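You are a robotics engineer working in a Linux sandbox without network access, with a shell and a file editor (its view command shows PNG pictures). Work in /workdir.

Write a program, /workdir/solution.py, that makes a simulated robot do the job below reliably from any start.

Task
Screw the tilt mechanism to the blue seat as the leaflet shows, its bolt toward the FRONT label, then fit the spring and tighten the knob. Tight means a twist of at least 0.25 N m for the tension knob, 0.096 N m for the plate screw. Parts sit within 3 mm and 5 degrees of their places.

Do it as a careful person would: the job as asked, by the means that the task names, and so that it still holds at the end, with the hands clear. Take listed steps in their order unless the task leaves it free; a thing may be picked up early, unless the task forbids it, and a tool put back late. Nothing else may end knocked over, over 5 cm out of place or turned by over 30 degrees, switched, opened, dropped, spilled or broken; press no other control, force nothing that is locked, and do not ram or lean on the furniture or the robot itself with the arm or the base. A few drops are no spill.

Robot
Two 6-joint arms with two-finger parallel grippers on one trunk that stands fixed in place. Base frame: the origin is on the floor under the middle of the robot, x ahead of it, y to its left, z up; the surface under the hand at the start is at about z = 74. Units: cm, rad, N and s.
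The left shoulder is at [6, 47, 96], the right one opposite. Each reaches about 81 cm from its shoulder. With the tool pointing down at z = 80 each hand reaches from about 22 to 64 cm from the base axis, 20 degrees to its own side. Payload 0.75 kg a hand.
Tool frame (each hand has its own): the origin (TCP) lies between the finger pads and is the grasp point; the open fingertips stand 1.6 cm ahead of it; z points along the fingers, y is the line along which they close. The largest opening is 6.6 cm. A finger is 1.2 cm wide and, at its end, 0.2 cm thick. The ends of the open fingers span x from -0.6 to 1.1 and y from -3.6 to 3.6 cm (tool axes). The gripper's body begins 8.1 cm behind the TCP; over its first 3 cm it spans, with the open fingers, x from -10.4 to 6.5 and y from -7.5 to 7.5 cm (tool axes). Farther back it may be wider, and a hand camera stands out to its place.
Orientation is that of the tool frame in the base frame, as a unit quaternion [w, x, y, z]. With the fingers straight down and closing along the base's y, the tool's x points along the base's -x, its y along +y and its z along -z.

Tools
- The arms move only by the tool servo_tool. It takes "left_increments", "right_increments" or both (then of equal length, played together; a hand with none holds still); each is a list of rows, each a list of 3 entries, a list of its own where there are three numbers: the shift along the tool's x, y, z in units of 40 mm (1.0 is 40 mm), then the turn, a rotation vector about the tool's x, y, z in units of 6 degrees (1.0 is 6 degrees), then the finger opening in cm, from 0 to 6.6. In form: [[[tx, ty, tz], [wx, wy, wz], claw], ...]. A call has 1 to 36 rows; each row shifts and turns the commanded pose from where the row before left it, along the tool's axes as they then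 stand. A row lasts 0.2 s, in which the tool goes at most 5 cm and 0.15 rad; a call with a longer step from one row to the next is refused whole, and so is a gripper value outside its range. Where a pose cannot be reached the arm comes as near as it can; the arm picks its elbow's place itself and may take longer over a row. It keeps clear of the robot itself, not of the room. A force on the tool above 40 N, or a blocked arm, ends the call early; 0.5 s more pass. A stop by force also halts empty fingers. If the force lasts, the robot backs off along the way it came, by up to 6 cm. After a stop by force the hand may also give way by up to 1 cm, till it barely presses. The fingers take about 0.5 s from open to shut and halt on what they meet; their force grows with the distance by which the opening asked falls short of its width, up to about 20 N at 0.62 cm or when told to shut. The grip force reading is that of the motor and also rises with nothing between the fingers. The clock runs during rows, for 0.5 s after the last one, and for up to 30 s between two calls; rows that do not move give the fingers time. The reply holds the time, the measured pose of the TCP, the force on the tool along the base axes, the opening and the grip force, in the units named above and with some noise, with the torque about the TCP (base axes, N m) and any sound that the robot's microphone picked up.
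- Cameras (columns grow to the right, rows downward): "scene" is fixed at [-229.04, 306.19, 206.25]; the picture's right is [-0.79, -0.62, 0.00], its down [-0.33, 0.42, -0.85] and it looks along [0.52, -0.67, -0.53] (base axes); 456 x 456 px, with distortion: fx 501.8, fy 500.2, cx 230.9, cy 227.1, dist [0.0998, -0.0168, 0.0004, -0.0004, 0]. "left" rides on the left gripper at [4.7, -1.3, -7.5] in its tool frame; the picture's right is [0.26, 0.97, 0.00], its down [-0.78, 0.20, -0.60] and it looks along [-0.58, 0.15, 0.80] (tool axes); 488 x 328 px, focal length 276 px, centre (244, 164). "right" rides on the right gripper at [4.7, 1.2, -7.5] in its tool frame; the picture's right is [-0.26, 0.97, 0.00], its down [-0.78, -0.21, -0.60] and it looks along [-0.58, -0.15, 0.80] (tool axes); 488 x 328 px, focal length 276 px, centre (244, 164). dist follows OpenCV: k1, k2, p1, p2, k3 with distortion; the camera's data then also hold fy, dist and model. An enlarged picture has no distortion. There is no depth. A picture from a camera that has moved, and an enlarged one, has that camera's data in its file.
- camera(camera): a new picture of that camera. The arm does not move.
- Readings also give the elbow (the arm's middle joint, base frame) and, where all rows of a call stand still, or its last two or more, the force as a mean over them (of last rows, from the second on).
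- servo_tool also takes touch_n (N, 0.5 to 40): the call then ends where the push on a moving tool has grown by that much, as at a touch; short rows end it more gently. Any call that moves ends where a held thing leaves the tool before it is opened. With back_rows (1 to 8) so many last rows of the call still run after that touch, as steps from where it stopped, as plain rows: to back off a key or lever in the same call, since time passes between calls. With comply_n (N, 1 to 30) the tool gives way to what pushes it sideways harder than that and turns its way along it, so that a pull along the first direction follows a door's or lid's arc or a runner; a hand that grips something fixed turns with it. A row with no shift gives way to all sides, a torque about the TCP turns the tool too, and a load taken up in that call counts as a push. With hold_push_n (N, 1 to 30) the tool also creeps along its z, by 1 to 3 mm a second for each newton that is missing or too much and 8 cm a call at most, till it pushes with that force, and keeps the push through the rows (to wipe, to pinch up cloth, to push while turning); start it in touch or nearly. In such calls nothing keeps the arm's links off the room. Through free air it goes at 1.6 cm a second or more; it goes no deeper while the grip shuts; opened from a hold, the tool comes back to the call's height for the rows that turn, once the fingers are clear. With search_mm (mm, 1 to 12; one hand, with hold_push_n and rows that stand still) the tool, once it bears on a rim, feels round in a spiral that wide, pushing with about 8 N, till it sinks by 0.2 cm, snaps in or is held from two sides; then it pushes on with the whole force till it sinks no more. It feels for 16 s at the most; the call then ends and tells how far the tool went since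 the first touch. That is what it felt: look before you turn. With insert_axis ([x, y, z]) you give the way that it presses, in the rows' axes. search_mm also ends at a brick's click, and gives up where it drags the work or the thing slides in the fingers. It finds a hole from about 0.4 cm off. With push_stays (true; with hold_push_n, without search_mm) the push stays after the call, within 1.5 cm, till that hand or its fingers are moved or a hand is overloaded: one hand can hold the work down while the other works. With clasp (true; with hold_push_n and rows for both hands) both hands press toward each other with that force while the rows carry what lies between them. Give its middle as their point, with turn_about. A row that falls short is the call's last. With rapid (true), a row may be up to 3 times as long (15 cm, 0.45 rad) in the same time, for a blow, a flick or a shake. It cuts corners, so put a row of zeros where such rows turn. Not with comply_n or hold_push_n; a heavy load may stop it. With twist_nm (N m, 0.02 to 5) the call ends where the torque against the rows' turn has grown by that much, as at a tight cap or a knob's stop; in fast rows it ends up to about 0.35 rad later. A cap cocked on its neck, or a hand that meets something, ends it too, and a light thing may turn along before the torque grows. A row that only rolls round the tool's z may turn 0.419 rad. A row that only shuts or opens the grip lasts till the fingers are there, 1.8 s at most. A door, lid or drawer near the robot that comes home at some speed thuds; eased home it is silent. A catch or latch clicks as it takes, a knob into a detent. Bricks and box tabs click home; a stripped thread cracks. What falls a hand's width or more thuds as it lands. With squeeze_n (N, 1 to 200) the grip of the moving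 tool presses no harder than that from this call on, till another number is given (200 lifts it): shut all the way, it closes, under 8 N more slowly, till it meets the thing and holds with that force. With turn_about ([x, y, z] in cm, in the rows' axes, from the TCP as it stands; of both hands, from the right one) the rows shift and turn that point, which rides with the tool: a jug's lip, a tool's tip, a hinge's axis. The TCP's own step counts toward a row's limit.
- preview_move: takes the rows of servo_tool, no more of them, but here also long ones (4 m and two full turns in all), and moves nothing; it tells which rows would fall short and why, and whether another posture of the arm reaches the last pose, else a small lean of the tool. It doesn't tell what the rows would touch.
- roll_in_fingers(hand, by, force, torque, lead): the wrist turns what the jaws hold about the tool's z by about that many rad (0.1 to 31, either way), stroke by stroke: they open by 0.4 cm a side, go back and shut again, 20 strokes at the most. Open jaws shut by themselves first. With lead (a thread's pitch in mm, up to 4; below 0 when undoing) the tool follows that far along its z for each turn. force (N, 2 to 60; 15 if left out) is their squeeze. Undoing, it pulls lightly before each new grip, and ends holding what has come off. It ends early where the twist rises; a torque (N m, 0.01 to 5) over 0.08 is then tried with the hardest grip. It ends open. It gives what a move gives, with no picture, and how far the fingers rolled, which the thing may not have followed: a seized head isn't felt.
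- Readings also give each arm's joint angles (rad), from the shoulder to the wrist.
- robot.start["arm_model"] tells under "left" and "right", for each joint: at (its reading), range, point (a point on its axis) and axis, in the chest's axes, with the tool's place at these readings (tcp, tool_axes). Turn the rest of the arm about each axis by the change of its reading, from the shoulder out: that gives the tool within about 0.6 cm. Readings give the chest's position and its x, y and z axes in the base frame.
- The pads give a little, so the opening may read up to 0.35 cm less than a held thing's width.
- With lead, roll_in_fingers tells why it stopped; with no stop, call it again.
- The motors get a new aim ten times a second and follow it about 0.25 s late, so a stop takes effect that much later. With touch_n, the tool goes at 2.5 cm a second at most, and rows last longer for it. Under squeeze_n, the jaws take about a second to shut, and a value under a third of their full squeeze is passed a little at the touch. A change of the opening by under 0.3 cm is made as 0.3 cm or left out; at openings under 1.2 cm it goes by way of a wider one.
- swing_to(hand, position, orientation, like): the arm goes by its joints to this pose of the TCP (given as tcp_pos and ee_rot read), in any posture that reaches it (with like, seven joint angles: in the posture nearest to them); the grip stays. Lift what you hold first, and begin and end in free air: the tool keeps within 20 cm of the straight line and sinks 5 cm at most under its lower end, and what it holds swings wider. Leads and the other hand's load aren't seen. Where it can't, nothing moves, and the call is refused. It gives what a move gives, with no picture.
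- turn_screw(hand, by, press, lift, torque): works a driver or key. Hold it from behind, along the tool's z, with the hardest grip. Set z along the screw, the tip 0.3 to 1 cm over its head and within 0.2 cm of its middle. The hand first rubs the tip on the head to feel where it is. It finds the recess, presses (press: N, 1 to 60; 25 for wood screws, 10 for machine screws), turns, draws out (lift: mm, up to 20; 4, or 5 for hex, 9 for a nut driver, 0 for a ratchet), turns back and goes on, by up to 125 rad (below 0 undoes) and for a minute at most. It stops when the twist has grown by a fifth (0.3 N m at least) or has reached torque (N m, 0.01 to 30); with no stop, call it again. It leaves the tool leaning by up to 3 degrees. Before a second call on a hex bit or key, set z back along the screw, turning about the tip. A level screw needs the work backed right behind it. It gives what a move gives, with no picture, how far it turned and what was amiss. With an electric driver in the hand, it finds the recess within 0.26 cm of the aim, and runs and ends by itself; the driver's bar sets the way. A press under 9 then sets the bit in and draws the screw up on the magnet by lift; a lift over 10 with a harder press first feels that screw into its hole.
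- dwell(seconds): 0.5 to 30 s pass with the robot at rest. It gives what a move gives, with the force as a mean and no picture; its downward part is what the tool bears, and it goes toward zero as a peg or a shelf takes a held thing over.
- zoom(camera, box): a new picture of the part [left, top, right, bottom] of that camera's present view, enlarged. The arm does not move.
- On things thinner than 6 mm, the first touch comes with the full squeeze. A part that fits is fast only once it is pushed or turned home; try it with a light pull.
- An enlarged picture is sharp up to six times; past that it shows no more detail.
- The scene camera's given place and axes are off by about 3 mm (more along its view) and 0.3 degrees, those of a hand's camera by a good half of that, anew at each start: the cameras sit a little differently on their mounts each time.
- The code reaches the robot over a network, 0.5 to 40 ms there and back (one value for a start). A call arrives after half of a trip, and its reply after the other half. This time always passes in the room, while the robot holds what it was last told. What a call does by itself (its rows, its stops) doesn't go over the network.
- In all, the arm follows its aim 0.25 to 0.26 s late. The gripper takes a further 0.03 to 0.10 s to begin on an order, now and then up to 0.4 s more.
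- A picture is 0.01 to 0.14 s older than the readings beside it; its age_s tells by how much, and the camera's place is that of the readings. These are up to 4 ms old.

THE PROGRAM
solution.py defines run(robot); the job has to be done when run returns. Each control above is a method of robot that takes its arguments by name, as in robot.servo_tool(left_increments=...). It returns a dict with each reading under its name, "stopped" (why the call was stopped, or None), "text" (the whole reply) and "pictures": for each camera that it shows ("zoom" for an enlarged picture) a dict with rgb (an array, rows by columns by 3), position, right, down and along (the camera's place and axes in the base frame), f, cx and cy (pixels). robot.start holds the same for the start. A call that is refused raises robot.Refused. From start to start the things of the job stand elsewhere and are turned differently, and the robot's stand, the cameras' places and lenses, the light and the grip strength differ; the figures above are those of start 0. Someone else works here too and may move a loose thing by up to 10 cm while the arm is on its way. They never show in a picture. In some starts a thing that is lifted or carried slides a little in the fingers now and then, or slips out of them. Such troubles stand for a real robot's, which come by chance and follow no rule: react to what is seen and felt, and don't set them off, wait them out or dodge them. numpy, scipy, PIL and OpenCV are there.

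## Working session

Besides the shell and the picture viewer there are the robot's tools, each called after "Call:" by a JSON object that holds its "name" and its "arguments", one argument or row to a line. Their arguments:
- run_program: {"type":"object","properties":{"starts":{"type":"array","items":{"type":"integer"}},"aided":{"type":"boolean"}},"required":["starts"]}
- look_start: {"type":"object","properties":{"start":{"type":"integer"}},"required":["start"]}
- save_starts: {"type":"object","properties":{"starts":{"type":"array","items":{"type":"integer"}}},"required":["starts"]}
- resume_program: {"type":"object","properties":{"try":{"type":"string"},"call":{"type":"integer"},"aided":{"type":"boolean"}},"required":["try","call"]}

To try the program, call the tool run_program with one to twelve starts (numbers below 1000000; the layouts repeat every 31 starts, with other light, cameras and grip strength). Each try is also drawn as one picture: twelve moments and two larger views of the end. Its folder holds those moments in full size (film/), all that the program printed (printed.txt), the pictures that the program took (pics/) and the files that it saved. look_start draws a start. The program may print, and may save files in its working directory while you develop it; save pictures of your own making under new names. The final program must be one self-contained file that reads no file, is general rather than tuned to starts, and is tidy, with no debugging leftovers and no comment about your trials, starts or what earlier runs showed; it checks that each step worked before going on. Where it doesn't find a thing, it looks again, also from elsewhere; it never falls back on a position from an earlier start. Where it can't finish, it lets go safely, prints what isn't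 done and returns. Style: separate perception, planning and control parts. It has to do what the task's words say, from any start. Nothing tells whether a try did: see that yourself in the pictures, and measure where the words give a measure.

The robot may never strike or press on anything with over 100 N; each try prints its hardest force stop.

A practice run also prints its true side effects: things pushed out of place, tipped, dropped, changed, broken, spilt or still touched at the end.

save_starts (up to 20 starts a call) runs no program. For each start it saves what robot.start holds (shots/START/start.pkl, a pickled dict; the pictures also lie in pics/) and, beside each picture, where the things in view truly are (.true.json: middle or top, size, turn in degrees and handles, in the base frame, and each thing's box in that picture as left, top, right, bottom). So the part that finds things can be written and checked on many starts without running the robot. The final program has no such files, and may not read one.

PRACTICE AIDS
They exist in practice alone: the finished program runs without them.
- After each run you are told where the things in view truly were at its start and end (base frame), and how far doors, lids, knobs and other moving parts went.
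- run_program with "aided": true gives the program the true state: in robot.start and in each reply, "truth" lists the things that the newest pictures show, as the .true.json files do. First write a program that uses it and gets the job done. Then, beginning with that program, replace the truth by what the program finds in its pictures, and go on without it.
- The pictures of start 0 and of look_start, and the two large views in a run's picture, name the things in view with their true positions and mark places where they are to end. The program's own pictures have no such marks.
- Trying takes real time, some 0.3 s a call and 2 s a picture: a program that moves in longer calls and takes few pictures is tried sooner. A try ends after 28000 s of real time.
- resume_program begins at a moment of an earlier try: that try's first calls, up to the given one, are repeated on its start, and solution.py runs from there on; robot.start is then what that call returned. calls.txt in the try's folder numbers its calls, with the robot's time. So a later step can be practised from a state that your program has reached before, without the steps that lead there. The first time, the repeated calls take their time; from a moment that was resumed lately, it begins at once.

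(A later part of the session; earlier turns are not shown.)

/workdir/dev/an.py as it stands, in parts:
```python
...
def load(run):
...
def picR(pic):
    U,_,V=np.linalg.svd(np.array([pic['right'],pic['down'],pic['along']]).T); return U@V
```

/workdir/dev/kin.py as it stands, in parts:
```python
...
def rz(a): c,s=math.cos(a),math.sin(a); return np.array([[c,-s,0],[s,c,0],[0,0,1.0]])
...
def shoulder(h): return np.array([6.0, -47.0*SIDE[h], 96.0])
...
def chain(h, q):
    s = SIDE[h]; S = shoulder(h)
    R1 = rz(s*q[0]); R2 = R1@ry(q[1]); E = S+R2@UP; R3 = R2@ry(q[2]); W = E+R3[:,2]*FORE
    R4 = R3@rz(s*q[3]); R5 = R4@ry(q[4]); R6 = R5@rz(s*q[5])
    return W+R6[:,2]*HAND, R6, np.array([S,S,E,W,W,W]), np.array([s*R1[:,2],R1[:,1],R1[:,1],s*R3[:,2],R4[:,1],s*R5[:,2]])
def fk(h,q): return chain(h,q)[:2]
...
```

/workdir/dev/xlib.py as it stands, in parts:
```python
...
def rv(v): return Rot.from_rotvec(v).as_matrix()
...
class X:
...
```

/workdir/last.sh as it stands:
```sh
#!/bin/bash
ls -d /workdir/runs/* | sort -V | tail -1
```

Call:
{"name": "run_program", "arguments": {
  "starts": [4],
  "aided": true
}}

```text
start 4: the program crashed; ended at 45 s after 46 calls; force stops 0; side effects: none; picture: runs/008_start4/film.png
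truly, at the start (base frame, cm): blue typist seat middle [45.4, 1.0, 76.9], turned -89.0 degrees; tilt mechanism middle [43.5, 37.0, 78.9], turned -83.0 degrees; tension spring middle [40.5, -26.6, 76.0], turned -73.0 degrees; tension knob middle [39.0, -35.8, 76.4], turned -82.0 degrees; electric cross screwdriver middle [50.1, -34.8, 89.9], turned -127.0 degrees; way bar (green end pushed in: it drives in; red: o middle [49.7, -34.5, 84.8], slid to 0.5 (shut -0.5, open 0.5); cross screwdriver middle [55.2, -28.2, 84.1], turned -127.0 degrees; screw block middle [26.7, -27.7, 75.0], turned -78.0 degrees; tool block middle [52.7, -31.5, 77.5], turned -127.0 degrees
truly, at the end (base frame, cm): blue typist seat middle [45.4, 1.0, 76.9], turned -89.0 degrees; tilt mechanism middle [43.5, 37.0, 78.9], turned -83.0 degrees; tension spring middle [40.5, -26.6, 76.0], turned -73.0 degrees; tension knob middle [39.0, -35.8, 76.4], turned -82.0 degrees; cross screwdriver middle [55.2, -28.2, 84.1], turned -127.0 degrees; electric cross screwdriver middle [50.1, -34.8, 89.9], turned -127.0 degrees; tool block middle [52.7, -31.5, 77.5], turned -127.0 degrees; leaflet middle [76.6, 5.3, 87.3], turned -92.0 degrees; screw block middle [26.7, -27.7, 75.0], turned -78.0 degrees
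truly, parts that move: way bar (green end pushed in: it drives in; red: o slides from -5 (shut) to 5 (open) mm: 5 at the start, 5 to 5 on the way, 5 at the end
 36.  22.7 37.7 37.5] u [ -6.  -27.6  -6.    7.3  -7.7  -7.5]
-1 q [26.6 49.  25.4 20.6 27.5 28.4] u [ -2.6 -25.   -1.4   3.4  -3.5  -4.4]
-1 q [23.4 47.4 19.1  9.9 25.7 25.8] u [ -5.4 -29.4  -1.1   8.1  -7.7  -7.8]
-1 q [15.5 44.1  9.   8.8 26.7 15. ] u [ -3.5 -32.1   3.    3.2 -14.7  -3. ]
-1 q [12.7 37.   8.1 -3.9 19.1 13.2] u [ -6.7 -31.   -2.1   9.9 -13.1  -7.2]
-1 q [ 4.7 29.6  1.2 -3.9  9.9  4.6] u [ -4.7 -29.6  -1.2   3.9  -9.9  -4.6]
dw q [ 4.6 29.6 -0.6 -4.5  9.3  3.7] u [ -4.6 -29.6   0.6   4.5  -9.3  -3.7]
dw q [ 3.8 28.2 -1.2 -4.7 10.8  3.4] u [ -3.8 -28.2   1.2   4.7 -10.8  -3.4]
1 q [ 6.1 27.3 -0.8 -4.4  9.5  6.1] u [ -0.1 -21.3   6.8  10.4  -3.5  -0.1]
1 q [14.3 27.7  1.1 -2.6 19.1 14.5] u [ -2.3 -15.7  10.9  14.6  -7.1  -2.5]
1 q [17.7 27.5  4.8  4.9 21.9 18.6] u [ 0.3 -9.5 13.2 13.1 -3.9 -0.6]
1 q [23.1 26.9 13.9 12.2 28.6 23.6] u [ 0.9 -2.9 10.1 11.8 -4.6  0.4]
1 q [28.8 26.9 26.7 18.2 29.1 30.7] u [ 1.2  3.1  3.3 11.8  0.9 -0.7]
1 q [33.6 28.9 36.4 25.3 31.4 34. ] u [ 2.4  7.1 -0.4 10.7  4.6  2. ]
1 q [42.9 36.8 38.1 27.3 38.  44.1] u [-0.9  5.2  3.9 14.7  4.  -2.1]
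1 q [46.8 45.2 41.8 35.2 48.6 47.6] u [ 1.2  2.8  6.2 12.8 -0.6  0.4]
1 q [51.6 55.6 43.  43.4 61.3 51.5] u [ 2.4 -1.6 11.  10.6 -7.3  2.5]
1 q [55.  56.5 56.6 52.  58.5 54. ] u [5.  3.5 3.4 8.  1.5 6. ]
1 q [65.8 66.1 60.8 52.2 64.2 65.4] u [ 0.2 -0.1  5.2 13.8  1.8  0.6]
1 q [69.1 73.2 61.1 59.3 76.2 69. ] u [ 2.9 -1.2 10.9 12.7 -4.2  3. ]
dw q [69.8 73.9 61.  59.4 77.6 69.3] u [ 2.2 -1.9 11.  12.6 -5.6  2.7]
dw q [70.2 73.9 62.  59.5 77.3 69.4] u [ 1.8 -1.9 10.  12.5 -5.3  2.6]
arrive [ -1.6 -27.2  -7.6   2.3  -8.7  -2.5]
Traceback (most recent call last):
  File "solution.py", line 121, in run
    q=mv(seq+[q1]); print('dither',((qc-q)*1000).round(1), fk(h,q)[0]-fk(h,q1)[0])
  File "solution.py", line 105, in mv
    o=x.call('servo_tool',right_increments=qrows(h,[qc]+list(qs),6.6)); qc=qs[-1]; return qbest(o,h)
  File "solution.py", line 18, in call
    o = getattr(s.r, name)(**kw); s.log.append((name, kw, o))
Refused: row 2 steps farther than a row can; nothing moved
```

```bash
cd /workdir; R=$(./last.sh); head -22 $R/printed.txt
```

```text
1 go left [ 30.  40. 110.] err [ 0.16  0.09 -0.09] [-0.573  0.344  0.229] F [2.9, 0.0, 1.1] T [-0.01, -0.09, 0.02] gap 6.6 None []
[ 0.83   0.407  1.161 -0.026  1.051  0.052]
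u [ 0.033  2.816 -8.674  4.491 -7.976 -7.602]
1 q [ 4.2  4.9  6.5 -3.7  7.7  6.5] u [ 1.8  1.1 -0.5  9.7 -1.7 -0.5]
1 q [11.4 12.5  7.4 -0.1 12.2 13.4] u [ 0.6 -0.5  4.6 12.1 -0.2 -1.4]
1 q [16.  13.8 18.3  8.6 13.5 18.1] u [ 2.   4.2 -0.3  9.4  4.5 -0.1]
1 q [23.6 24.4 19.  10.6 24.  26. ] u [ 0.4 -0.4  5.  13.4  0.  -2. ]
1 q [27.7 31.2 20.7 20.3 28.9 29.4] u [ 2.3 -1.2  9.3  9.7  1.1  0.6]
1 q [37.  36.9 27.9 20.5 35.5 39.8] u [-1.  -0.9  8.1 15.5  0.5 -3.8]
1 q [39.2 46.5 27.6 29.6 49.7 41.7] u [ 2.8 -4.5 14.4 12.4 -7.7  0.3]
1 q [46.2 49.3 36.3 36.6 50.5 46.6] u [ 1.8 -1.3 11.7 11.4 -2.5  1.4]
1 q [51.4 59.4 36.5 41.2 57.2 53.2] u [ 2.6 -5.4 17.5 12.8 -3.2  0.8]
1 q [58.5 63.3 42.6 48.4 65.7 58.2] u [ 1.5 -3.3 17.4 11.6 -5.7  1.8]
1 q [64.6 71.5 47.6 54.4 73.5 63.6] u [ 1.4 -5.5 18.4 11.6 -7.5  2.4]
1 q [72.1 74.1 59.3 60.9 75.7 73.8] u [-0.1 -2.1 12.7 11.1 -3.7 -1.8]
dw q [73.8 76.  59.6 60.5 78.2 74.4] u [-1.8 -4.  12.4 11.5 -6.2 -2.4]
dw q [73.7 76.6 59.  60.5 79.4 74.4] u [-1.7 -4.6 13.  11.5 -7.4 -2.4]
-1 q [71.3 76.4 58.9 57.4 77.9 71.3] u [ -5.3 -10.4   7.1   8.6 -11.9  -5.3]
-1 q [63.9 76.1 58.7 57.  74.4 63.3] u [ -3.9 -16.1   1.3   3.  -14.4  -3.3]
-1 q [57.9 76.5 55.7 49.2 57.  58.4] u [ -3.9 -22.5  -1.7   4.8  -3.   -4.4]
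-1 q [51.4 76.4 50.1 43.1 53.7 51.9] u [ -3.4 -28.4  -2.1   4.9  -5.7  -3.9]
-1 q [45.8 75.8 36.3 37.9 54.1 46.7] u [ -3.8 -33.8   5.7   4.1 -12.1  -4.7]
```

```bash
cd /workdir; cat > t2.py <<'E'
exec(open('dev/an.py').read())
CR={h:picR(dict(right=v[:,0],down=v[:,1],along=v[:,2])) for h,v in {'left':np.array([[0.2564,-0.776,-0.5762],[.9666,.2058,.1529],[0,-.5962,.8029]]),'right':np.array([[-0.2564,-0.776,-0.5762],[.9666,-.2058,-.1529],[0,-.5962,.8029]])}.items()}
def grav(h,q,load=0):
    p,R,pts,ax=chain(h,q); S,E,W=pts[1],pts[2],pts[3]
    ms=[(0.8,S+(E-S)*0.68,1),(0.32,E+(W-E)*0.35,2),(0.41,E+(W-E)*0.85,3),(0.12,W+R[:,2]*4.6,4),(0.55,W+R[:,2]*11,5),(load,p,5)]
    return np.array([sum(ax[j]@np.cross((c-pts[j])/100,[0,0,-9.81*m]) for m,c,k in ms if k>=j) for j in range(6)])
def fit(D,nuts,c,use):
    sig=dict(off=[0.03]*6,cam=[0.2]*3+[0.004]*3,comp=[0.003]*6,bl=[0.002]*6,dirn=[0.002]*6,geo=[0.2]*4,base=[0.3]*3,intr=[3,2,2,0.02],gain=[0.01]*6,tilt=[0.005]*2)
    idx={};n=5; S=[0.5,0.5,0.02,0.05,0.05]
    for h in ('left','right'):
        for k in use: idx[h,k]=slice(n,n+len(sig[k])); n+=len(sig[k]); S+=sig[k]
    S=np.array(S)
    for d in D: d['g']=grav(d['h'],d['q'])
    def res(v,prior=True):
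        N=c+(nuts-c)@rz(v[2]).T+[v[0],v[1],v[3]]; r=[]
        for d in D:
            h=d['h']; G=lambda k: v[idx[h,k]] if k in use else np.zeros(len(sig[k]))
            q=d['q']+G('off')+G('comp')*d['g']+G('bl')*np.tanh(d['g']/0.05)*[0,0,0,1,1,0]+G('dirn')*np.tanh((d['q']-d['qp'])/0.01)+G('gain')*(d['q']-[.7,.2,1.4,0,1.3,0])
            p,R,pts,ax=chain(h,q); p0,R0=fk(h,d['q'])
            g=G('geo'); p=p+g[0]*(pts[2]-pts[1])/30+g[1]*(pts[3]-pts[2])/30+g[2]*ax[1]+g[3]*np.cross(ax[1],[0,0,1])+G('base')
            T=rv(np.r_[G('tilt'),0]); p=shoulder(h)+T@(p-shoulder(h)); R=T@R
            Rc=picR(d['pic']); dR=R@R0.T; C=p+dR@(d['pic']['position']-p0)+R@G('cam')[:3]; Rc=dR@Rc@rv(G('cam')[3:])
            I=G('intr'); X=(N-C)@Rc; xy=X[:,:2]/X[:,2:]; xy=xy*(1+I[3]*(xy**2).sum(1))[:,None]
            r.append((xy*(275.5+I[0])+[244+I[1],164+I[2]]-d['uv']).ravel())
        r=np.concatenate(r)
        return np.r_[r/0.15,v/S] if prior else r
    s=least_squares(res,np.zeros(n),x_scale=S)
    r=res(s.x,False); rr=r.reshape(-1,4,2); print(use,'rms px %.3f'%r.std(),'common %.3f'%rr.mean(1).std(),'max %.2f'%np.abs(r).max(),'seat',s.x[[0,1,3]],np.degrees(s.x[2]))
    for (h,k),sl in idx.items():
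        v=s.x[sl]; print('   ',h,k,np.r_[v[:3],np.degrees(v[3:])] if k=='cam' else v if k in('geo','base','intr','gain') else np.degrees(v))
for run in ('runs/006_start4','runs/006_start8'):
    D,nuts,c=pickle.load(open(run+'/D.pkl','rb'))
    for ex in ([],['intr'],['gain'],['geo'],['base'],['tilt'],['comp']):
        fit(D,nuts,c,['off','cam']+ex)
E
time python3 t2.py
```

```text
['off', 'cam'] rms px 0.171 common 0.133 max 0.64 seat [0.286 0.017 0.068] -0.28203964876039134
    left off [ 0.929  0.378 -0.594 -2.529 -0.458 -1.052]
    left cam [0.065 0.057 0.022 0.152 0.015 0.075]
    right off [ 0.486  0.012 -0.131 -1.387 -0.97  -0.11 ]
    right cam [0.128 0.134 0.039 0.126 0.172 0.076]
['off', 'cam', 'intr'] rms px 0.166 common 0.131 max 0.53 seat [0.289 0.018 0.063] -0.2844944517763576
    left off [ 0.927  0.379 -0.596 -2.529 -0.458 -1.095]
    left cam [ 0.096  0.043 -0.026  0.033 -0.038  0.045]
    left intr [ 0.467 -0.415  0.635  0.   ]
    right off [ 0.483  0.02  -0.135 -1.387 -0.972 -0.096]
    right cam [0.113 0.124 0.07  0.143 0.156 0.064]
    right intr [-0.131 -0.155 -0.118 -0.002]
['off', 'cam', 'gain'] rms px 0.138 common 0.103 max 0.54 seat [ 0.329 -0.036 -0.   ] -0.3272564343098076
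    left off [ 0.942  0.444 -0.672 -2.522 -0.487 -1.063]
    left cam [0.053 0.05  0.092 0.176 0.031 0.119]
    left gain [-0.001 -0.002 -0.001 -0.002 -0.002 -0.   ]
    right off [ 0.426  0.054 -0.098 -1.387 -1.005 -0.191]
    right cam [0.133 0.143 0.045 0.124 0.123 0.132]
    right gain [-0.     0.002  0.     0.    -0.    -0.   ]
['off', 'cam', 'geo'] rms px 0.146 common 0.116 max 0.52 seat [ 0.355 -0.084  0.032] -0.37797768299399287
    left off [ 0.961  0.362 -0.6   -2.513 -0.419 -1.078]
    left cam [0.058 0.059 0.095 0.118 0.028 0.11 ]
    left geo [ 0.03   0.109  0.028 -0.003]
    right off [ 0.349  0.141 -0.216 -1.42  -0.97  -0.171]
    right cam [0.14  0.139 0.029 0.115 0.141 0.107]
    right geo [ 0.017  0.006  0.057 -0.068]
['off', 'cam', 'base'] rms px 0.147 common 0.111 max 0.63 seat [0.283 0.021 0.004] -0.2824164328752392
    left off [ 0.85   0.245 -0.6   -2.529 -0.411 -1.15 ]
    left cam [0.079 0.065 0.018 0.132 0.05  0.068]
    left base [-0.068 -0.053 -0.206]
    right off [ 0.44   0.167 -0.159 -1.39  -0.99  -0.183]
    right cam [0.145 0.146 0.046 0.104 0.127 0.108]
    right base [-0.034  0.046  0.064]
['off', 'cam', 'tilt'] rms px 0.130 common 0.106 max 0.48 seat [0.287 0.055 0.035] -0.23681225216925483
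    left off [ 0.862 -0.005 -0.557 -2.523 -0.416 -1.077]
    left cam [0.069 0.054 0.067 0.116 0.023 0.113]
    left tilt [0.149 0.322]
    right off [ 0.546  0.281 -0.192 -1.389 -0.994 -0.122]
    right cam [0.134 0.135 0.04  0.122 0.165 0.125]
    right tilt [ 0.04  -0.211]
['off', 'cam', 'comp'] rms px 0.152 common 0.117 max 0.64 seat [ 0.269 -0.02   0.071] -0.3066313351157458
    left off [ 0.96   0.287 -0.702 -2.52  -0.457 -1.046]
    left cam [ 0.054  0.067  0.095  0.16  -0.     0.083]
    left comp [-0.    -0.002  0.041  0.172  0.067 -0.   ]
    right off [ 0.475 -0.044 -0.062 -1.389 -0.975 -0.162]
    right cam [0.137 0.141 0.003 0.119 0.139 0.132]
    right comp [-0.     0.012 -0.009 -0.069 -0.058  0.   ]
['off', 'cam'] rms px 0.175 common 0.126 max 0.62 seat [ 0.3    0.106 -0.135] 0.062224585884927186
    left off [-0.388  0.049  0.397 -0.005 -0.938  3.674]
    left cam [-0.036 -0.149  0.178  0.02   0.155  0.105]
    right off [-0.077  0.096  0.012  0.78  -1.448  0.103]
    right cam [ 0.226  0.065 -0.407  0.082 -0.068 -0.054]
['off', 'cam', 'intr'] rms px 0.174 common 0.125 max 0.61 seat [ 0.295  0.107 -0.137] 0.06181389803036277
    left off [-0.384  0.05   0.401 -0.006 -0.938  3.666]
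    left cam [-0.054 -0.148  0.21   0.081  0.132  0.096]
    left intr [-0.26  -0.169 -0.354 -0.001]
    right off [-0.071  0.102  0.012  0.777 -1.448  0.09 ]
    right cam [ 0.22   0.07  -0.405  0.086 -0.042 -0.038]
    right intr [-0.161  0.21  -0.007  0.002]
['off', 'cam', 'gain'] rms px 0.153 common 0.105 max 0.63 seat [ 0.195  0.156 -0.064] 0.09552243812640189
    left off [-0.371 -0.112  0.544  0.001 -0.895  3.708]
    left cam [-0.03  -0.142  0.126  0.005  0.133  0.055]
    left gain [0.002 0.003 0.001 0.001 0.002 0.   ]
    right off [ 0.018 -0.111  0.115  0.781 -1.411  0.151]
    right cam [ 0.198  0.054 -0.382  0.097 -0.041 -0.034]
    right gain [ 0.002  0.001  0.    -0.     0.    -0.   ]
['off', 'cam', 'geo'] rms px 0.160 common 0.111 max 0.56 seat [ 0.211  0.176 -0.092] 0.1258478946882766
    left off [-0.372  0.063  0.379 -0.005 -0.975  3.702]
    left cam [-0.038 -0.161  0.121  0.048  0.161  0.066]
    left geo [-0.026 -0.048 -0.011 -0.067]
    right off [ 0.052 -0.028  0.067  0.8   -1.447  0.145]
    right cam [ 0.212  0.057 -0.416  0.105 -0.041 -0.047]
    right geo [-0.038  0.004 -0.03   0.02 ]
['off', 'cam', 'base'] rms px 0.149 common 0.097 max 0.63 seat [ 0.178  0.088 -0.007] 0.05445920032706358
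    left off [-0.254  0.127  0.409  0.    -0.985  3.716]
    left cam [-0.059 -0.158  0.189  0.045  0.154  0.038]
    left base [-0.012  0.077  0.228]
    right off [ 0.032 -0.05   0.04   0.783 -1.443  0.163]
    right cam [ 0.194  0.052 -0.402  0.119 -0.034 -0.021]
    right base [-0.052 -0.109  0.034]
['off', 'cam', 'tilt'] rms px 0.126 common 0.098 max 0.44 seat [ 0.295  0.09  -0.108] 0.004821905812396343
    left off [-0.269  0.176  0.411  0.011 -0.972  3.745]
    left cam [-0.023 -0.148  0.163  0.021  0.12   0.042]
    left tilt [ 0.121 -0.4  ]
    right off [-0.099 -0.135  0.067  0.785 -1.436  0.128]
    right cam [ 0.212  0.06  -0.403  0.097 -0.055 -0.057]
    right tilt [-0.07   0.117]
['off', 'cam', 'comp'] rms px 0.165 common 0.121 max 0.67 seat [ 0.264  0.139 -0.097] 0.08430680765514462
    left off [-0.378  0.     0.597 -0.009 -0.936  3.683]
    left cam [-0.016 -0.156  0.113 -0.001  0.157  0.075]
    left comp [-0.     0.009 -0.046 -0.116 -0.065  0.   ]
    right off [-0.031  0.029  0.111  0.783 -1.445  0.125]
    right cam [ 0.215  0.059 -0.401  0.095 -0.053 -0.056]
    right comp [-0.    -0.001 -0.023  0.03   0.045  0.   ]
real	0m57.835s
user	1m4.082s
sys	0m0.076s
```

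```bash
mkdir -p /workdir/src; cd /workdir; cat > src/10_geometry.py <<'E'
import math

import cv2
import numpy as np
from scipy.optimize import least_squares
from scipy.spatial.transform import Rotation

# ======================================================================================
# Geometry and arm kinematics (cm, rad)
# ======================================================================================

UP = np.array([0.0, 0.0, 1.0])
DOWN = np.diag([-1.0, 1.0, -1.0])
deg = math.radians


class Failure(Exception):
    """A step could not be done."""


def rot_x(a):
    c, s = math.cos(a), math.sin(a)
    return np.array([[1.0, 0, 0], [0, c, -s], [0, s, c]])


def rot_y(a):
    c, s = math.cos(a), math.sin(a)
    return np.array([[c, 0, s], [0, 1.0, 0], [-s, 0, c]])


def rot_z(a):
    c, s = math.cos(a), math.sin(a)
    return np.array([[c, -s, 0], [s, c, 0], [0, 0, 1.0]])


def exp_rot(v):
    return cv2.Rodrigues(np.asarray(v, float).reshape(3, 1))[0]


def log_rot(R):
    return Rotation.from_matrix(R).as_rotvec()


def nearest_rotation(M):
    u, _, vt = np.linalg.svd(M)
    return u @ vt


def unit(v):
    return np.asarray(v, float) / np.linalg.norm(v)


def norm(v):
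    return float(np.linalg.norm(v))


def wrap(a, period=2 * math.pi):
    return (a + period / 2) % period - period / 2


def turn_between(a, b):
    """The shortest rotation that takes direction a to direction b."""
    a, b = unit(a), unit(b)
    axis = np.cross(a, b)
    return exp_rot(axis / max(norm(axis), 1e-12) * math.atan2(norm(axis), a @ b))


class Pose:
    """A rigid placement: x -> R x + p."""

    def __init__(self, p=(0.0, 0.0, 0.0), R=None):
        self.p = np.array(p, float)
        self.R = np.eye(3) if R is None else np.array(R, float)

    def __call__(self, points):
        return np.asarray(points, float) @ self.R.T + self.p

    def __matmul__(self, other):
        return Pose(self(other.p), self.R @ other.R)

    def inverse(self):
        return Pose(-self.R.T @ self.p, self.R.T)

    def shifted(self, offset):
        return Pose(self.p + np.asarray(offset, float), self.R)

    def nudged(self, v):
        """Shifted by v[:3] and turned about its own origin by the rotation vector v[3:]."""
        return Pose(self.p + v[:3], exp_rot(v[3:6]) @ self.R)

    def turned_about(self, point, R):
        return Pose(point + R @ (self.p - point), R @ self.R)

    def toward(self, other, share):
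        return self.nudged(np.r_[other.p - self.p, log_rot(other.R @ self.R.T)] * share)

    @property
    def yaw(self):
        return math.atan2(self.R[1, 0], self.R[0, 0])


def leaning(azimuth, lean, roll=0.0):
    """A tool orientation: leaned from straight down toward an azimuth, then rolled about its z."""
    return rot_z(azimuth) @ rot_y(-lean) @ DOWN @ rot_z(roll)


class Arm:
    """One arm. Joint vectors are motor readings; the calibration maps them to true poses."""

    LOW = np.array([-3.054, -1.815, 0.035, -3.054, -1.833, -3.054])
    HIGH = np.array([3.054, 1.222, 3.107, 3.054, 2.199, 3.054])
    # Spread of the calibration: joint zeros, shift and tilt of the base, shift and turn of the camera.
    SPREAD = np.array([0.015, 0.01, 0.01, 0.03, 0.03, 0.05] + [0.08] * 3 + [0.005] * 2 + [0.2] * 3 + [0.003] * 3)

    def __init__(self, name, start):
        model = start["arm_model"][name]
        points = np.array(model["point"])
        self.name = name
        self.side = 1.0 if name == "right" else -1.0
        self.shoulder = np.round(points[1] + start["chest position"], 1)
        self.upper = np.array([5.96, 0.0, 30.0])
        self.fore = 30.0
        self.hand = 19.97
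        s = self.side
        self.nominal_mount = Pose([4.714, 1.25 * s, -7.51], nearest_rotation(
            [[-0.2563 * s, -0.7760, -0.5764], [0.9666, -0.2057 * s, -0.1529 * s], [0.0, -0.5963, 0.8028]]))
        self.calibrate(np.zeros(len(self.SPREAD)))

    def calibrate(self, values):
        self.values = np.array(values)
        self.zero = self.values[:6]
        tilt = exp_rot([values[9], values[10], 0.0])
        self.base = Pose(self.shoulder + values[6:9] - tilt @ self.shoulder, tilt)
        self.mount = self.nominal_mount.nudged(self.values[11:17])

    def chain(self, q):
        """Nominal tool pose, a point on each joint's axis, and the axes."""
        s = self.side
        R1 = rot_z(s * q[0])
        R2 = R1 @ rot_y(q[1])
        R3 = R2 @ rot_y(q[2])
        R4 = R3 @ rot_z(s * q[3])
        R5 = R4 @ rot_y(q[4])
        R6 = R5 @ rot_z(s * q[5])
        elbow = self.shoulder + R2 @ self.upper
        wrist = elbow + R3[:, 2] * self.fore
        points = np.array([self.shoulder, self.shoulder, elbow, wrist, wrist, wrist])
        axes = np.array([s * UP, R1[:, 1], R1[:, 1], s * R3[:, 2], R4[:, 1], s * R5[:, 2]])
        return Pose(wrist + R6[:, 2] * self.hand, R6), points, axes

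    def tool(self, q):
        return self.base @ self.chain(q + self.zero)[0]

    def camera(self, q):
        return self.tool(q) @ self.mount

    def jacobian(self, q, point=(0.0, 0.0, 0.0)):
        pose, points, axes = self.chain(q)
        return np.vstack([np.cross(axes, pose(point) - points).T, axes.T])

    def joints_of(self, reply):
        """The joint readings, sharpened by the finer reading of the tool's pose."""
        q = np.delete(np.array(reply[self.name + "_joint angles"], float), 2)
        w, x, y, z = reply[self.name + "_ee_rot"]
        pose, J = self.chain(q)[0], self.jacobian(q)
        turn = log_rot(Rotation.from_quat([x, y, z, w]).as_matrix() @ pose.R.T)
        A = np.vstack([J[:3] / 0.012, J[3:] / 0.0008, np.eye(6) / 0.0006])
        b = np.r_[(reply[self.name + "_tcp_pos"] - pose.p) / 0.012, turn / 0.0008, np.zeros(6)]
        return q + np.linalg.lstsq(A, b, rcond=None)[0]

    def postures(self, pose, margin=0.05):
        """The elbow-up joint vectors that put the tool at a true pose."""
        pose = self.base.inverse() @ pose
        d = pose.p - pose.R[:, 2] * self.hand - self.shoulder
        length, offset = norm(self.upper), math.atan2(self.upper[0], self.upper[2])
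        c = (d @ d - length ** 2 - self.fore ** 2) / (2 * length * self.fore)
        if abs(c) >= 1:
            return []
        bend, pan = math.acos(c), math.atan2(d[1], d[0])
        lift = (math.atan2(math.hypot(d[0], d[1]), d[2]) - offset
                - math.atan2(self.fore * math.sin(bend), length + self.fore * c))
        M = (rot_z(pan) @ rot_y(lift + bend + offset)).T @ pose.R
        found = []
        for k in (1.0, -1.0):
            q = np.array([self.side * pan, lift, bend + offset,
                          self.side * math.atan2(k * M[1, 2], k * M[0, 2]),
                          k * math.acos(min(1.0, max(-1.0, M[2, 2]))),
                          self.side * math.atan2(k * M[2, 1], -k * M[2, 0])])
            if (q > self.LOW + margin).all() and (q < self.HIGH - margin).all():
                found.append(q - self.zero)
        return found

    def solve(self, pose, near, margin=0.05):
        """The posture for a pose that lies nearest to another one, or None."""
        return min(self.postures(pose, margin), key=lambda q: norm(q - near), default=None)

E
cat > src/50_control.py <<'E'
# ======================================================================================
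# Control
# ======================================================================================

class Link:
    """The connection to the robot; keeps the newest readings."""

    def __init__(self, robot):
        self.robot = robot
        self.reading = robot.start

    def call(self, tool, **arguments):
        reply = getattr(self.robot, tool)(**arguments)
        if "left_tcp_pos" in reply:
            self.reading = reply
        return reply


class Hand:
    """Moves one arm along joint paths, making up for the friction of its joints."""

    SLACK = np.array([0.002, 0.013, 0.005, 0.003, 0.003, 0.002])   # half the joints' dead band
    OPEN = 6.6

    def __init__(self, link, name):
        self.link = link
        self.name = name
        self.arm = Arm(name, link.robot.start)
        self.opening = self.gap
        self.lead = np.zeros(6)

    @property
    def q(self):
        return self.arm.joints_of(self.link.reading)

    @property
    def pose(self):
        return self.arm.tool(self.q)

    @property
    def gap(self):
        return self.link.reading[self.name + "_finger_gap"]

    @property
    def force(self):
        return np.array(self.link.reading[self.name + "_force"])

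    def rows_for(self, path, rest=0):
        """Servo rows that lead through the joint vectors of a path, the first being the present one."""
        commands = [path[0] + self.lead]
        for before, after in zip(path, path[1:]):
            self.lead = np.clip(self.lead + 12 * (after - before), -self.SLACK, self.SLACK)
            commands.append(after + self.lead)
        poses = [self.arm.chain(q)[0] for q in commands]
        rows = []
        for a, b in zip(poses, poses[1:]):
            parts = max(1, math.ceil(norm(b.p - a.p) / 4.8), math.ceil(norm(log_rot(a.R.T @ b.R)) / 0.145))
            for i in range(parts):
                step = a.toward(b, i / parts).inverse() @ a.toward(b, (i + 1) / parts)
                rows.append([(step.p / 4).tolist(), (log_rot(step.R) / deg(6)).tolist(), self.opening])
        return rows + [[[0, 0, 0], [0, 0, 0], self.opening]] * rest

    def play(self, rows, **options):
        for i in range(0, len(rows), 36):
            reply = self.link.call("servo_tool", **{self.name + "_increments": rows[i:i + 36]}, **options)
            if reply["stopped"]:
                break
        return reply

    def follow(self, path, rest=0, **options):
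        return self.play(self.rows_for(path, rest), **options)

    def line_path(self, goal, step=2.0, start=None):
        """Joint vectors along a straight line to a true pose; None if a part of it is out of reach."""
        path = [self.q if start is None else start]
        begin = self.arm.tool(path[0])
        count = max(1, math.ceil(max(norm(goal.p - begin.p), 25 * norm(log_rot(goal.R @ begin.R.T))) / step))
        for i in range(1, count + 1):
            q = self.arm.solve(begin.toward(goal, i / count), path[-1], 0.0)
            if q is None or np.abs(q - path[-1]).max() > 1.0:
                return None
            path.append(q)
        return path

    def line(self, goal, step=2.0, rest=0, **options):
        path = self.line_path(goal, step)
        if path is None:
            raise Failure(f"the {self.name} hand cannot reach {goal.p.round(1)} in a straight line")
        return self.follow(path, rest, **options)

    def joint_path(self, corners, step=3.5):
        """Joint vectors along straight joint-space legs, easing in and out."""
        fine = [corners[0]]
        for a, b in zip(corners, corners[1:]):
            fine += list(np.linspace(a, b, 2 + int(np.abs(b - a).max() / 0.05))[1:])
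        poses = [self.arm.chain(q)[0] for q in fine]
        length = np.cumsum([0.0] + [max(norm(b.p - a.p), 28 * norm(log_rot(a.R.T @ b.R)), 14 * np.abs(v - u).max())
                                    for a, b, u, v in zip(poses, poses[1:], fine, fine[1:])])
        count = math.ceil(length[-1] / step) + 2
        pace = np.minimum(1.0, np.minimum(np.arange(count) + 0.5, count - 0.5 - np.arange(count)) / 2)
        marks = np.r_[0.0, np.cumsum(pace)] / pace.sum() * length[-1]
        return list(np.array([np.interp(marks, length, column) for column in np.array(fine).T]).T)

    def settle(self, goal, point=(0.0, 0.0, 0.0), within=0.06, weights=(1.0, 1.0, 1.0), turn=0.01, tries=10):
        """Creeps until a point of the tool lies where the goal pose has it. Returns the miss."""
        lever = within / turn
        for attempt in range(tries + 1):
            q = self.q
            pose = self.arm.tool(q)
            shift, twist = (goal(point) - pose(point)) * weights, log_rot(goal.R @ pose.R.T)
            if attempt == tries or (norm(shift) < within and norm(twist) < turn):
                return norm(shift)
            J = self.arm.jacobian(q, point) * np.r_[weights, [lever] * 3][:, None]
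            error = np.r_[shift, twist * lever]
            change = self._cheapest_change(J, error, within)
            lead = np.where(np.abs(change) > 1e-5, np.sign(change) * self.SLACK, self.lead)
            command, self.lead = q + self.lead, lead
            a, b = self.arm.chain(command)[0], self.arm.chain(q + 0.9 * change + lead)[0]
            step = a.inverse() @ b
            parts = 1 + int(max(norm(step.p) / 1.5, norm(log_rot(step.R)) / 0.06))
            self.play([[(step.p / 4 / parts).tolist(), (log_rot(step.R) / deg(6) / parts).tolist(), self.opening]] * parts
                      + [[[0, 0, 0], [0, 0, 0], self.opening]])

    def _cheapest_change(self, J, error, within):
        """A joint change that removes an error, leaving out joints that would have to reverse for little."""
        best = None
        for mask in range(64):
            used = np.array([(mask >> j) & 1 for j in range(6)], bool)
            A = J * used
            change = np.linalg.solve(A.T @ A + np.eye(6) * 4.0, A.T @ error)
            reverses = used & (change * self.lead <= 0)
            doubt = np.linalg.norm(J, axis=0) * (0.0007 * used + 0.15 * self.SLACK * reverses)
            cost = norm(error - A @ change) ** 2 + doubt @ doubt + (norm(error) < within) * 0
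            if used.any() and (best is None or cost < best[0]):
                best = cost, change
        return best[1]

    def grip(self, opening, rest=3, **options):
        self.opening = opening
        self.play([[[0, 0, 0], [0, 0, 0], opening]] * rest, **options)
        return self.gap

E
cat > dev/rec.py <<'E'
import pickle
np.set_printoptions(precision=3, suppress=True, linewidth=170)
class Rec:
    """dev only: records all calls"""
    def __init__(s, robot):
        s._r = robot; s.start = robot.start; s.Refused = robot.Refused; s.log = [('start', {}, robot.start)]
    def __getattr__(s, name):
        def f(**kw):
            o = getattr(s._r, name)(**kw); s.log.append((name, kw, o)); return o
        return f
    def save(s): pickle.dump(s.log, open('log.pkl', 'wb'))
CAL = {4: dict(left=np.r_[np.radians([0.862,-0.005,-0.557,-2.523,-0.416,-1.077]),0,0,0,np.radians([0.149,0.322]),0.069,0.054,0.067,0,0,0],
               right=np.r_[np.radians([0.546,0.281,-0.192,-1.389,-0.994,-0.122]),0,0,0,np.radians([0.04,-0.211]),0.134,0.135,0.04,0,0,0])}
def notes(o): return [l for l in o['text'].split('\n') if not any(l.startswith(k) for k in ('t:','left_','right_','chest','head pan','left joints','right joints'))]
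def say(rb,H,tag=''):
    o=H.link.reading; P=H.pose
    print('#%d'%(len(rb.log)-1),tag,H.name,P.p.round(2),'z',P.R[:,2].round(3),'F',o[H.name+'_force'],o.get(H.name+'_mean force',''),'T',o[H.name+'_torque'],'gap',H.gap,o[H.name+'_gripper_force'],o['stopped'] or '',notes(o) or '')
def jgo(H,pose,step=3.5,rest=1):
    q=H.arm.solve(pose,H.q); assert q is not None, pose.p
    return H.follow(H.joint_path([H.q,q],step),rest)
def viewpose(H,target,R,dist):
    m=H.arm.mount; return Pose(np.array(target,float)-R@m.R[:,2]*dist-R@m.p,R)
def zoomat(H,P,z):
    c=H.arm.camera(H.q).inverse()(P); u=c[:2]/c[2]*275.5+[244,164]; w,h=488/z,328/z
    l=min(max(u[0]-w/2,0),488-w); t=min(max(u[1]-h/2,0),328-h)
    return H.link.call('zoom',camera=H.name,box=[float(l),float(t),float(l+w),float(t+h)])
def truth(o,name): return [t for t in o['truth'] if t['name']==name]
E
cat > t3.py <<'E'
import sys
exec(open('src/10_geometry.py').read()); exec(open('dev/rec.py').read())
for run in ('runs/006_start4','runs/006_start8'):
    D,nuts,c=pickle.load(open(run+'/D.pkl','rb')); st=pickle.load(open(run+'/log.pkl','rb'))[0][2]
    A={h:Arm(h,st) for h in ('left','right')}
    for d in D: d['qb']=A[d['h']].joints_of({d['h']+'_joint angles':np.insert(d['q'],2,0),d['h']+'_tcp_pos':d['p'],d['h']+'_ee_rot':np.roll(Rotation.from_matrix(d['R']).as_quat(),1)})
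    S=np.r_[0.5,0.5,0.02,0.02,Arm.SPREAD,Arm.SPREAD]
    def res(v):
        A['left'].calibrate(v[4:21]); A['right'].calibrate(v[21:]); N=c+(nuts-c)@rot_z(v[2]).T+[v[0],v[1],v[3]]; r=[]
        for d in D:
            X=A[d['h']].camera(d['qb']).inverse()(N); r.append((X[:,:2]/X[:,2:]*275.5+[244,164]-d['uv']).ravel())
        return np.r_[np.concatenate(r)/0.15,v/S]
    s=least_squares(res,np.zeros(38),x_scale=S); print(s.fun[:-38].std()*0.15,s.x[:4],s.x[4:21]/Arm.SPREAD,s.x[21:]/Arm.SPREAD,sep='\n')
    print(run,dict(left=s.x[4:21].round(5).tolist(),right=s.x[21:].round(5).tolist()))
    open('dev/rec.py','a').write('CAL[%s]=%r\n'%(run[-1],dict(left=s.x[4:21].round(5).tolist(),right=s.x[21:].round(5).tolist())))
E
python3 t3.py
cat > dev/e6.py <<'E'
def run(robot):
    rb=Rec(robot); link=Link(rb); L,R=Hand(link,'left'),Hand(link,'right')
    L.arm.calibrate(CAL[4]['left']); R.arm.calibrate(CAL[4]['right'])
    try:
        M=np.array([43.5,37,76.])
        for az,lean,d in [(0,-30,36),(-60,-20,34),(60,-20,34),(0,10,34),(-90,0,32),(90,0,32),(-20,30,30)]:
            jgo(L,viewpose(L,M,leaning(deg(az),deg(lean)),d)); say(rb,L); link.call('camera',camera='left'); zoomat(L,M,2.0)
        jgo(L,Pose([30,30,108],DOWN))
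        R.line(R.pose.shifted([-6,0,3]))
        for T,az,lean,d,z in [([50.1,-34.8,90],-37,40,30,2),([50.1,-34.8,90],10,30,32,2),([50.1,-34.8,96],-37,-10,24,3),([40,-31,76],0,-20,26,3),([40,-31,76],0,20,22,2.5),([26.7,-27.7,77],0,-25,22,2.5),([26.7,-27.7,77],50,-10,22,2.5)]:
            jgo(R,viewpose(R,T,leaning(deg(az),deg(lean)),d)); say(rb,R); link.call('camera',camera='right'); zoomat(R,T,z)
        R.line(R.pose.shifted([0,0,12]))
        rng=np.random.default_rng(0)
        for az,lean,p in [(75,70,[27,-27,102]),(60,70,[38,-10,100]),(60,70,[52,-10,100]),(55,70,[50,8,100])]:
            g=Pose(p,leaning(deg(az),deg(lean))); jgo(R,g); print('q',R.q,'arrive',R.pose.p-g.p)
            tip=g.R.T@[0,0,-17]
            for k in range(3):
                n=len(rb.log); m=R.settle(g,tip,within=0.05); print('settle',len(rb.log)-n,'%.3f'%m)
                g=g.shifted(rng.normal(0,0.2,3))
            g=R.pose.shifted([0,0,-1.5]); R.line(g,0.3); print('down',R.pose(tip)-g(tip))
            g=R.pose.shifted([0,0,-1.5]); R.line(g,0.3); print('down',R.pose(tip)-g(tip))
    finally:
        rb.save()
E
cat > mk.sh <<'E'
#!/bin/bash
cd /workdir; cat src/10_geometry.py src/50_control.py dev/rec.py "$@" > solution.py
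E
chmod +x mk.sh; ./mk.sh dev/e6.py
```

```text
0.15706941691033746
[ 0.414  0.043 -0.005  0.006]
[ 0.934 -0.215 -0.964 -1.458 -0.229 -0.408 -0.096 -1.445 -0.642  0.771  1.27   0.334  0.223  0.326 -0.572  0.325  0.002]
[ 0.521  0.171 -0.201 -0.818 -0.573 -0.061 -0.036  1.431 -0.559 -0.316 -0.293  0.822  0.798  0.091 -0.971 -0.182 -0.045]
runs/006_start4 {'left': [0.01401, -0.00215, -0.00964, -0.04375, -0.00688, -0.02042, -0.00768, -0.11561, -0.05139, 0.00386, 0.00635, 0.0669, 0.04458, 0.06517, -0.00172, 0.00097, 1e-05], 'right': [0.00781, 0.00171, -0.00201, -0.02454, -0.01719, -0.00305, -0.00291, 0.1145, -0.04471, -0.00158, -0.00147, 0.16434, 0.15966, 0.01816, -0.00291, -0.00055, -0.00013]}
0.14069194765717233
[ 0.278  0.087  0.    -0.002]
[-0.228  0.643  0.664 -0.013 -0.585  1.332 -0.024  0.407  0.858 -0.14  -1.7   -0.207 -0.754  0.552 -0.639  0.201 -0.023]
[-0.072  0.014  0.035  0.457 -0.826  0.044 -0.065 -0.435 -0.474  0.203 -0.071  1.129  0.28  -2.332  0.194  0.291  0.004]
runs/006_start8 {'left': [-0.00342, 0.00643, 0.00664, -0.00038, -0.01755, 0.06659, -0.00189, 0.03259, 0.06862, -0.0007, -0.0085, -0.04134, -0.15075, 0.11043, -0.00192, 0.0006, -7e-05], 'right': [-0.00108, 0.00014, 0.00035, 0.01371, -0.02479, 0.0022, -0.00523, -0.03483, -0.03796, 0.00101, -0.00035, 0.22588, 0.05596, -0.46636, 0.00058, 0.00087, 1e-05]}
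```

Call:
{"name": "run_program", "arguments": {
  "starts": [4],
  "aided": true
}}

```text
start 4: the program ran to its end; ended at 176 s after 163 calls; force stops 0; side effects: none; picture: runs/009_start4/film.png
truly, at the start (base frame, cm): blue typist seat middle [45.4, 1.0, 76.9], turned -89.0 degrees; tilt mechanism middle [43.5, 37.0, 78.9], turned -83.0 degrees; tension spring middle [40.5, -26.6, 76.0], turned -73.0 degrees; tension knob middle [39.0, -35.8, 76.4], turned -82.0 degrees; electric cross screwdriver middle [50.1, -34.8, 89.9], turned -127.0 degrees; way bar (green end pushed in: it drives in; red: o middle [49.7, -34.5, 84.8], slid to 0.5 (shut -0.5, open 0.5); cross screwdriver middle [55.2, -28.2, 84.1], turned -127.0 degrees; screw block middle [26.7, -27.7, 75.0], turned -78.0 degrees; tool block middle [52.7, -31.5, 77.5], turned -127.0 degrees
truly, at the end (base frame, cm): blue typist seat middle [45.4, 1.0, 76.9], turned -89.0 degrees; tilt mechanism middle [43.5, 37.0, 78.9], turned -83.0 degrees; tension spring middle [40.5, -26.6, 76.0], turned -73.0 degrees; tension knob middle [39.0, -35.8, 76.4], turned -82.0 degrees; plate screw middle [25.6, -22.6, 76.2], turned -78.0 degrees; plate screw middle [26.3, -26.0, 76.2], turned -78.0 degrees; plate screw middle [27.0, -29.4, 76.2], turned -78.0 degrees; plate screw middle [27.8, -32.8, 76.2], turned -78.0 degrees; leaflet middle [76.6, 5.3, 87.3], turned -92.0 degrees; cross screwdriver middle [55.2, -28.2, 84.1], turned -127.0 degrees; electric cross screwdriver middle [50.1, -34.8, 89.9], turned -127.0 degrees; tool block middle [52.7, -31.5, 77.5], turned -127.0 degrees
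truly, parts that move: way bar (green end pushed in: it drives in; red: o slides from -5 (shut) to 5 (open) mm: 5 at the start, 5 to 5 on the way, 5 at the end; electric cross screwdriver shaft turns from 0 (shut) to 360 (open) degrees: 0 at the start, 0 to 0 on the way, 0 at the end
#1  left [ 40.48  32.75 102.33] z [-0.511 -0.008 -0.86 ] F [5.4, -1.0, 0.2]  T [0.02, -0.09, 0.03] gap 6.6 0.1  
#4  left [36.31 41.08 99.74] z [-0.163  0.29  -0.943] F [4.1, -0.7, 1.2]  T [-0.01, 0.07, 0.04] gap 6.6 0.0  
#7  left [43.41 29.01 99.35] z [-0.179 -0.29  -0.94 ] F [-3.7, 1.4, -0.2]  T [0.09, 0.05, -0.08] gap 6.6 0.1  
#10  left [25.61 32.63 93.49] z [ 0.192 -0.004 -0.981] F [2.4, -2.3, -0.1]  T [0.04, 0.05, 0.01] gap 6.6 0.1  
#13  left [39.42 50.47 93.57] z [-0.021 -0.009 -1.   ] F [-3.8, 0.0, -0.6]  T [0.01, -0.01, 0.02] gap 6.6 0.1  
#16  left [47.35 23.68 93.86] z [-0.001  0.015 -1.   ] F [-4.1, 2.9, -0.3]  T [-0.07, -0.03, -0.01] gap 6.6 0.1  
#19  left [25.44 39.43 85.07] z [ 0.479 -0.186 -0.858] F [2.2, -0.7, -0.7]  T [-0.04, 0.06, 0.09] gap 6.6 0.0  ["left hand out of reach, approached as far as the arm can: row 17 (row 17: the arm would meet the robot's body; short by 0.3 cm and 0.017 rad)"]
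#24  right [ 35.83 -20.23  94.23] z [ 0.511 -0.394 -0.764] F [0.0, 1.3, 0.3]  T [-0.05, 0.04, -0.12] gap 6.6 0.0  
#27  right [ 28.81 -35.1   99.45] z [ 0.502  0.098 -0.859] F [0.9, 1.6, 0.9]  T [-0.08, 0.06, 0.04] gap 6.6 0.0  
#30  right [ 46.18 -28.93 108.25] z [-0.157  0.099 -0.983] F [-5.1, -1.6, -3.5]  T [0.01, -0.09, -0.03] gap 6.6 0.0  
#33  right [ 35.16 -28.27  92.27] z [-0.334  0.002 -0.942] F [3.6, 1.9, -0.4]  T [-0.01, 0.1, -0.01] gap 6.6 0.1  
#36  right [ 29.18 -29.26  83.21] z [ 0.344  0.004 -0.939] F [2.6, 2.5, -0.2]  T [-0.09, 0.05, -0.07] gap 6.6 0.0  
#39  right [ 23.8  -25.97  89.07] z [-0.43  -0.011 -0.903] F [-1.9, -1.0, 0.2]  T [0.05, -0.11, -0.01] gap 6.6 0.0  
#42  right [ 21.8  -30.81  88.74] z [-0.097 -0.123 -0.988] F [2.4, 2.1, -1.8]  T [-0.06, 0.13, -0.02] gap 6.6 0.2  
q [ 0.114 -0.494  2.636  1.49   1.089 -2.054] arrive [0.066 0.269 0.294]
settle 10 0.035
settle 6 0.028
settle 7 0.036
down [ 0.176  0.107 -0.226]
down [-0.016  0.019 -0.008]
q [ 0.732  0.047  2.219  2.416  0.431 -2.543] arrive [-0.035 -0.311 -0.783]
settle 10 0.317
settle 10 0.177
settle 10 0.165
down [-0.125  0.137  0.147]
down [ 0.231 -0.019  0.048]
q [ 0.504  0.358  1.75   1.828  0.538 -2.032] arrive [-0.216 -0.043 -0.298]
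settle 10 0.215
settle 8 0.049
settle 10 0.066
down [ 0.305 -0.006  0.156]
down [-0.091 -0.063  0.044]
q [ 0.862  0.655  1.241  1.229  0.11  -1.241] arrive [-0.097 -0.204 -0.451]
settle 5 0.049
settle 10 0.299
settle 10 0.194
down [-0.1    0.135  0.549]
down [ 0.186 -0.122 -0.125]
```

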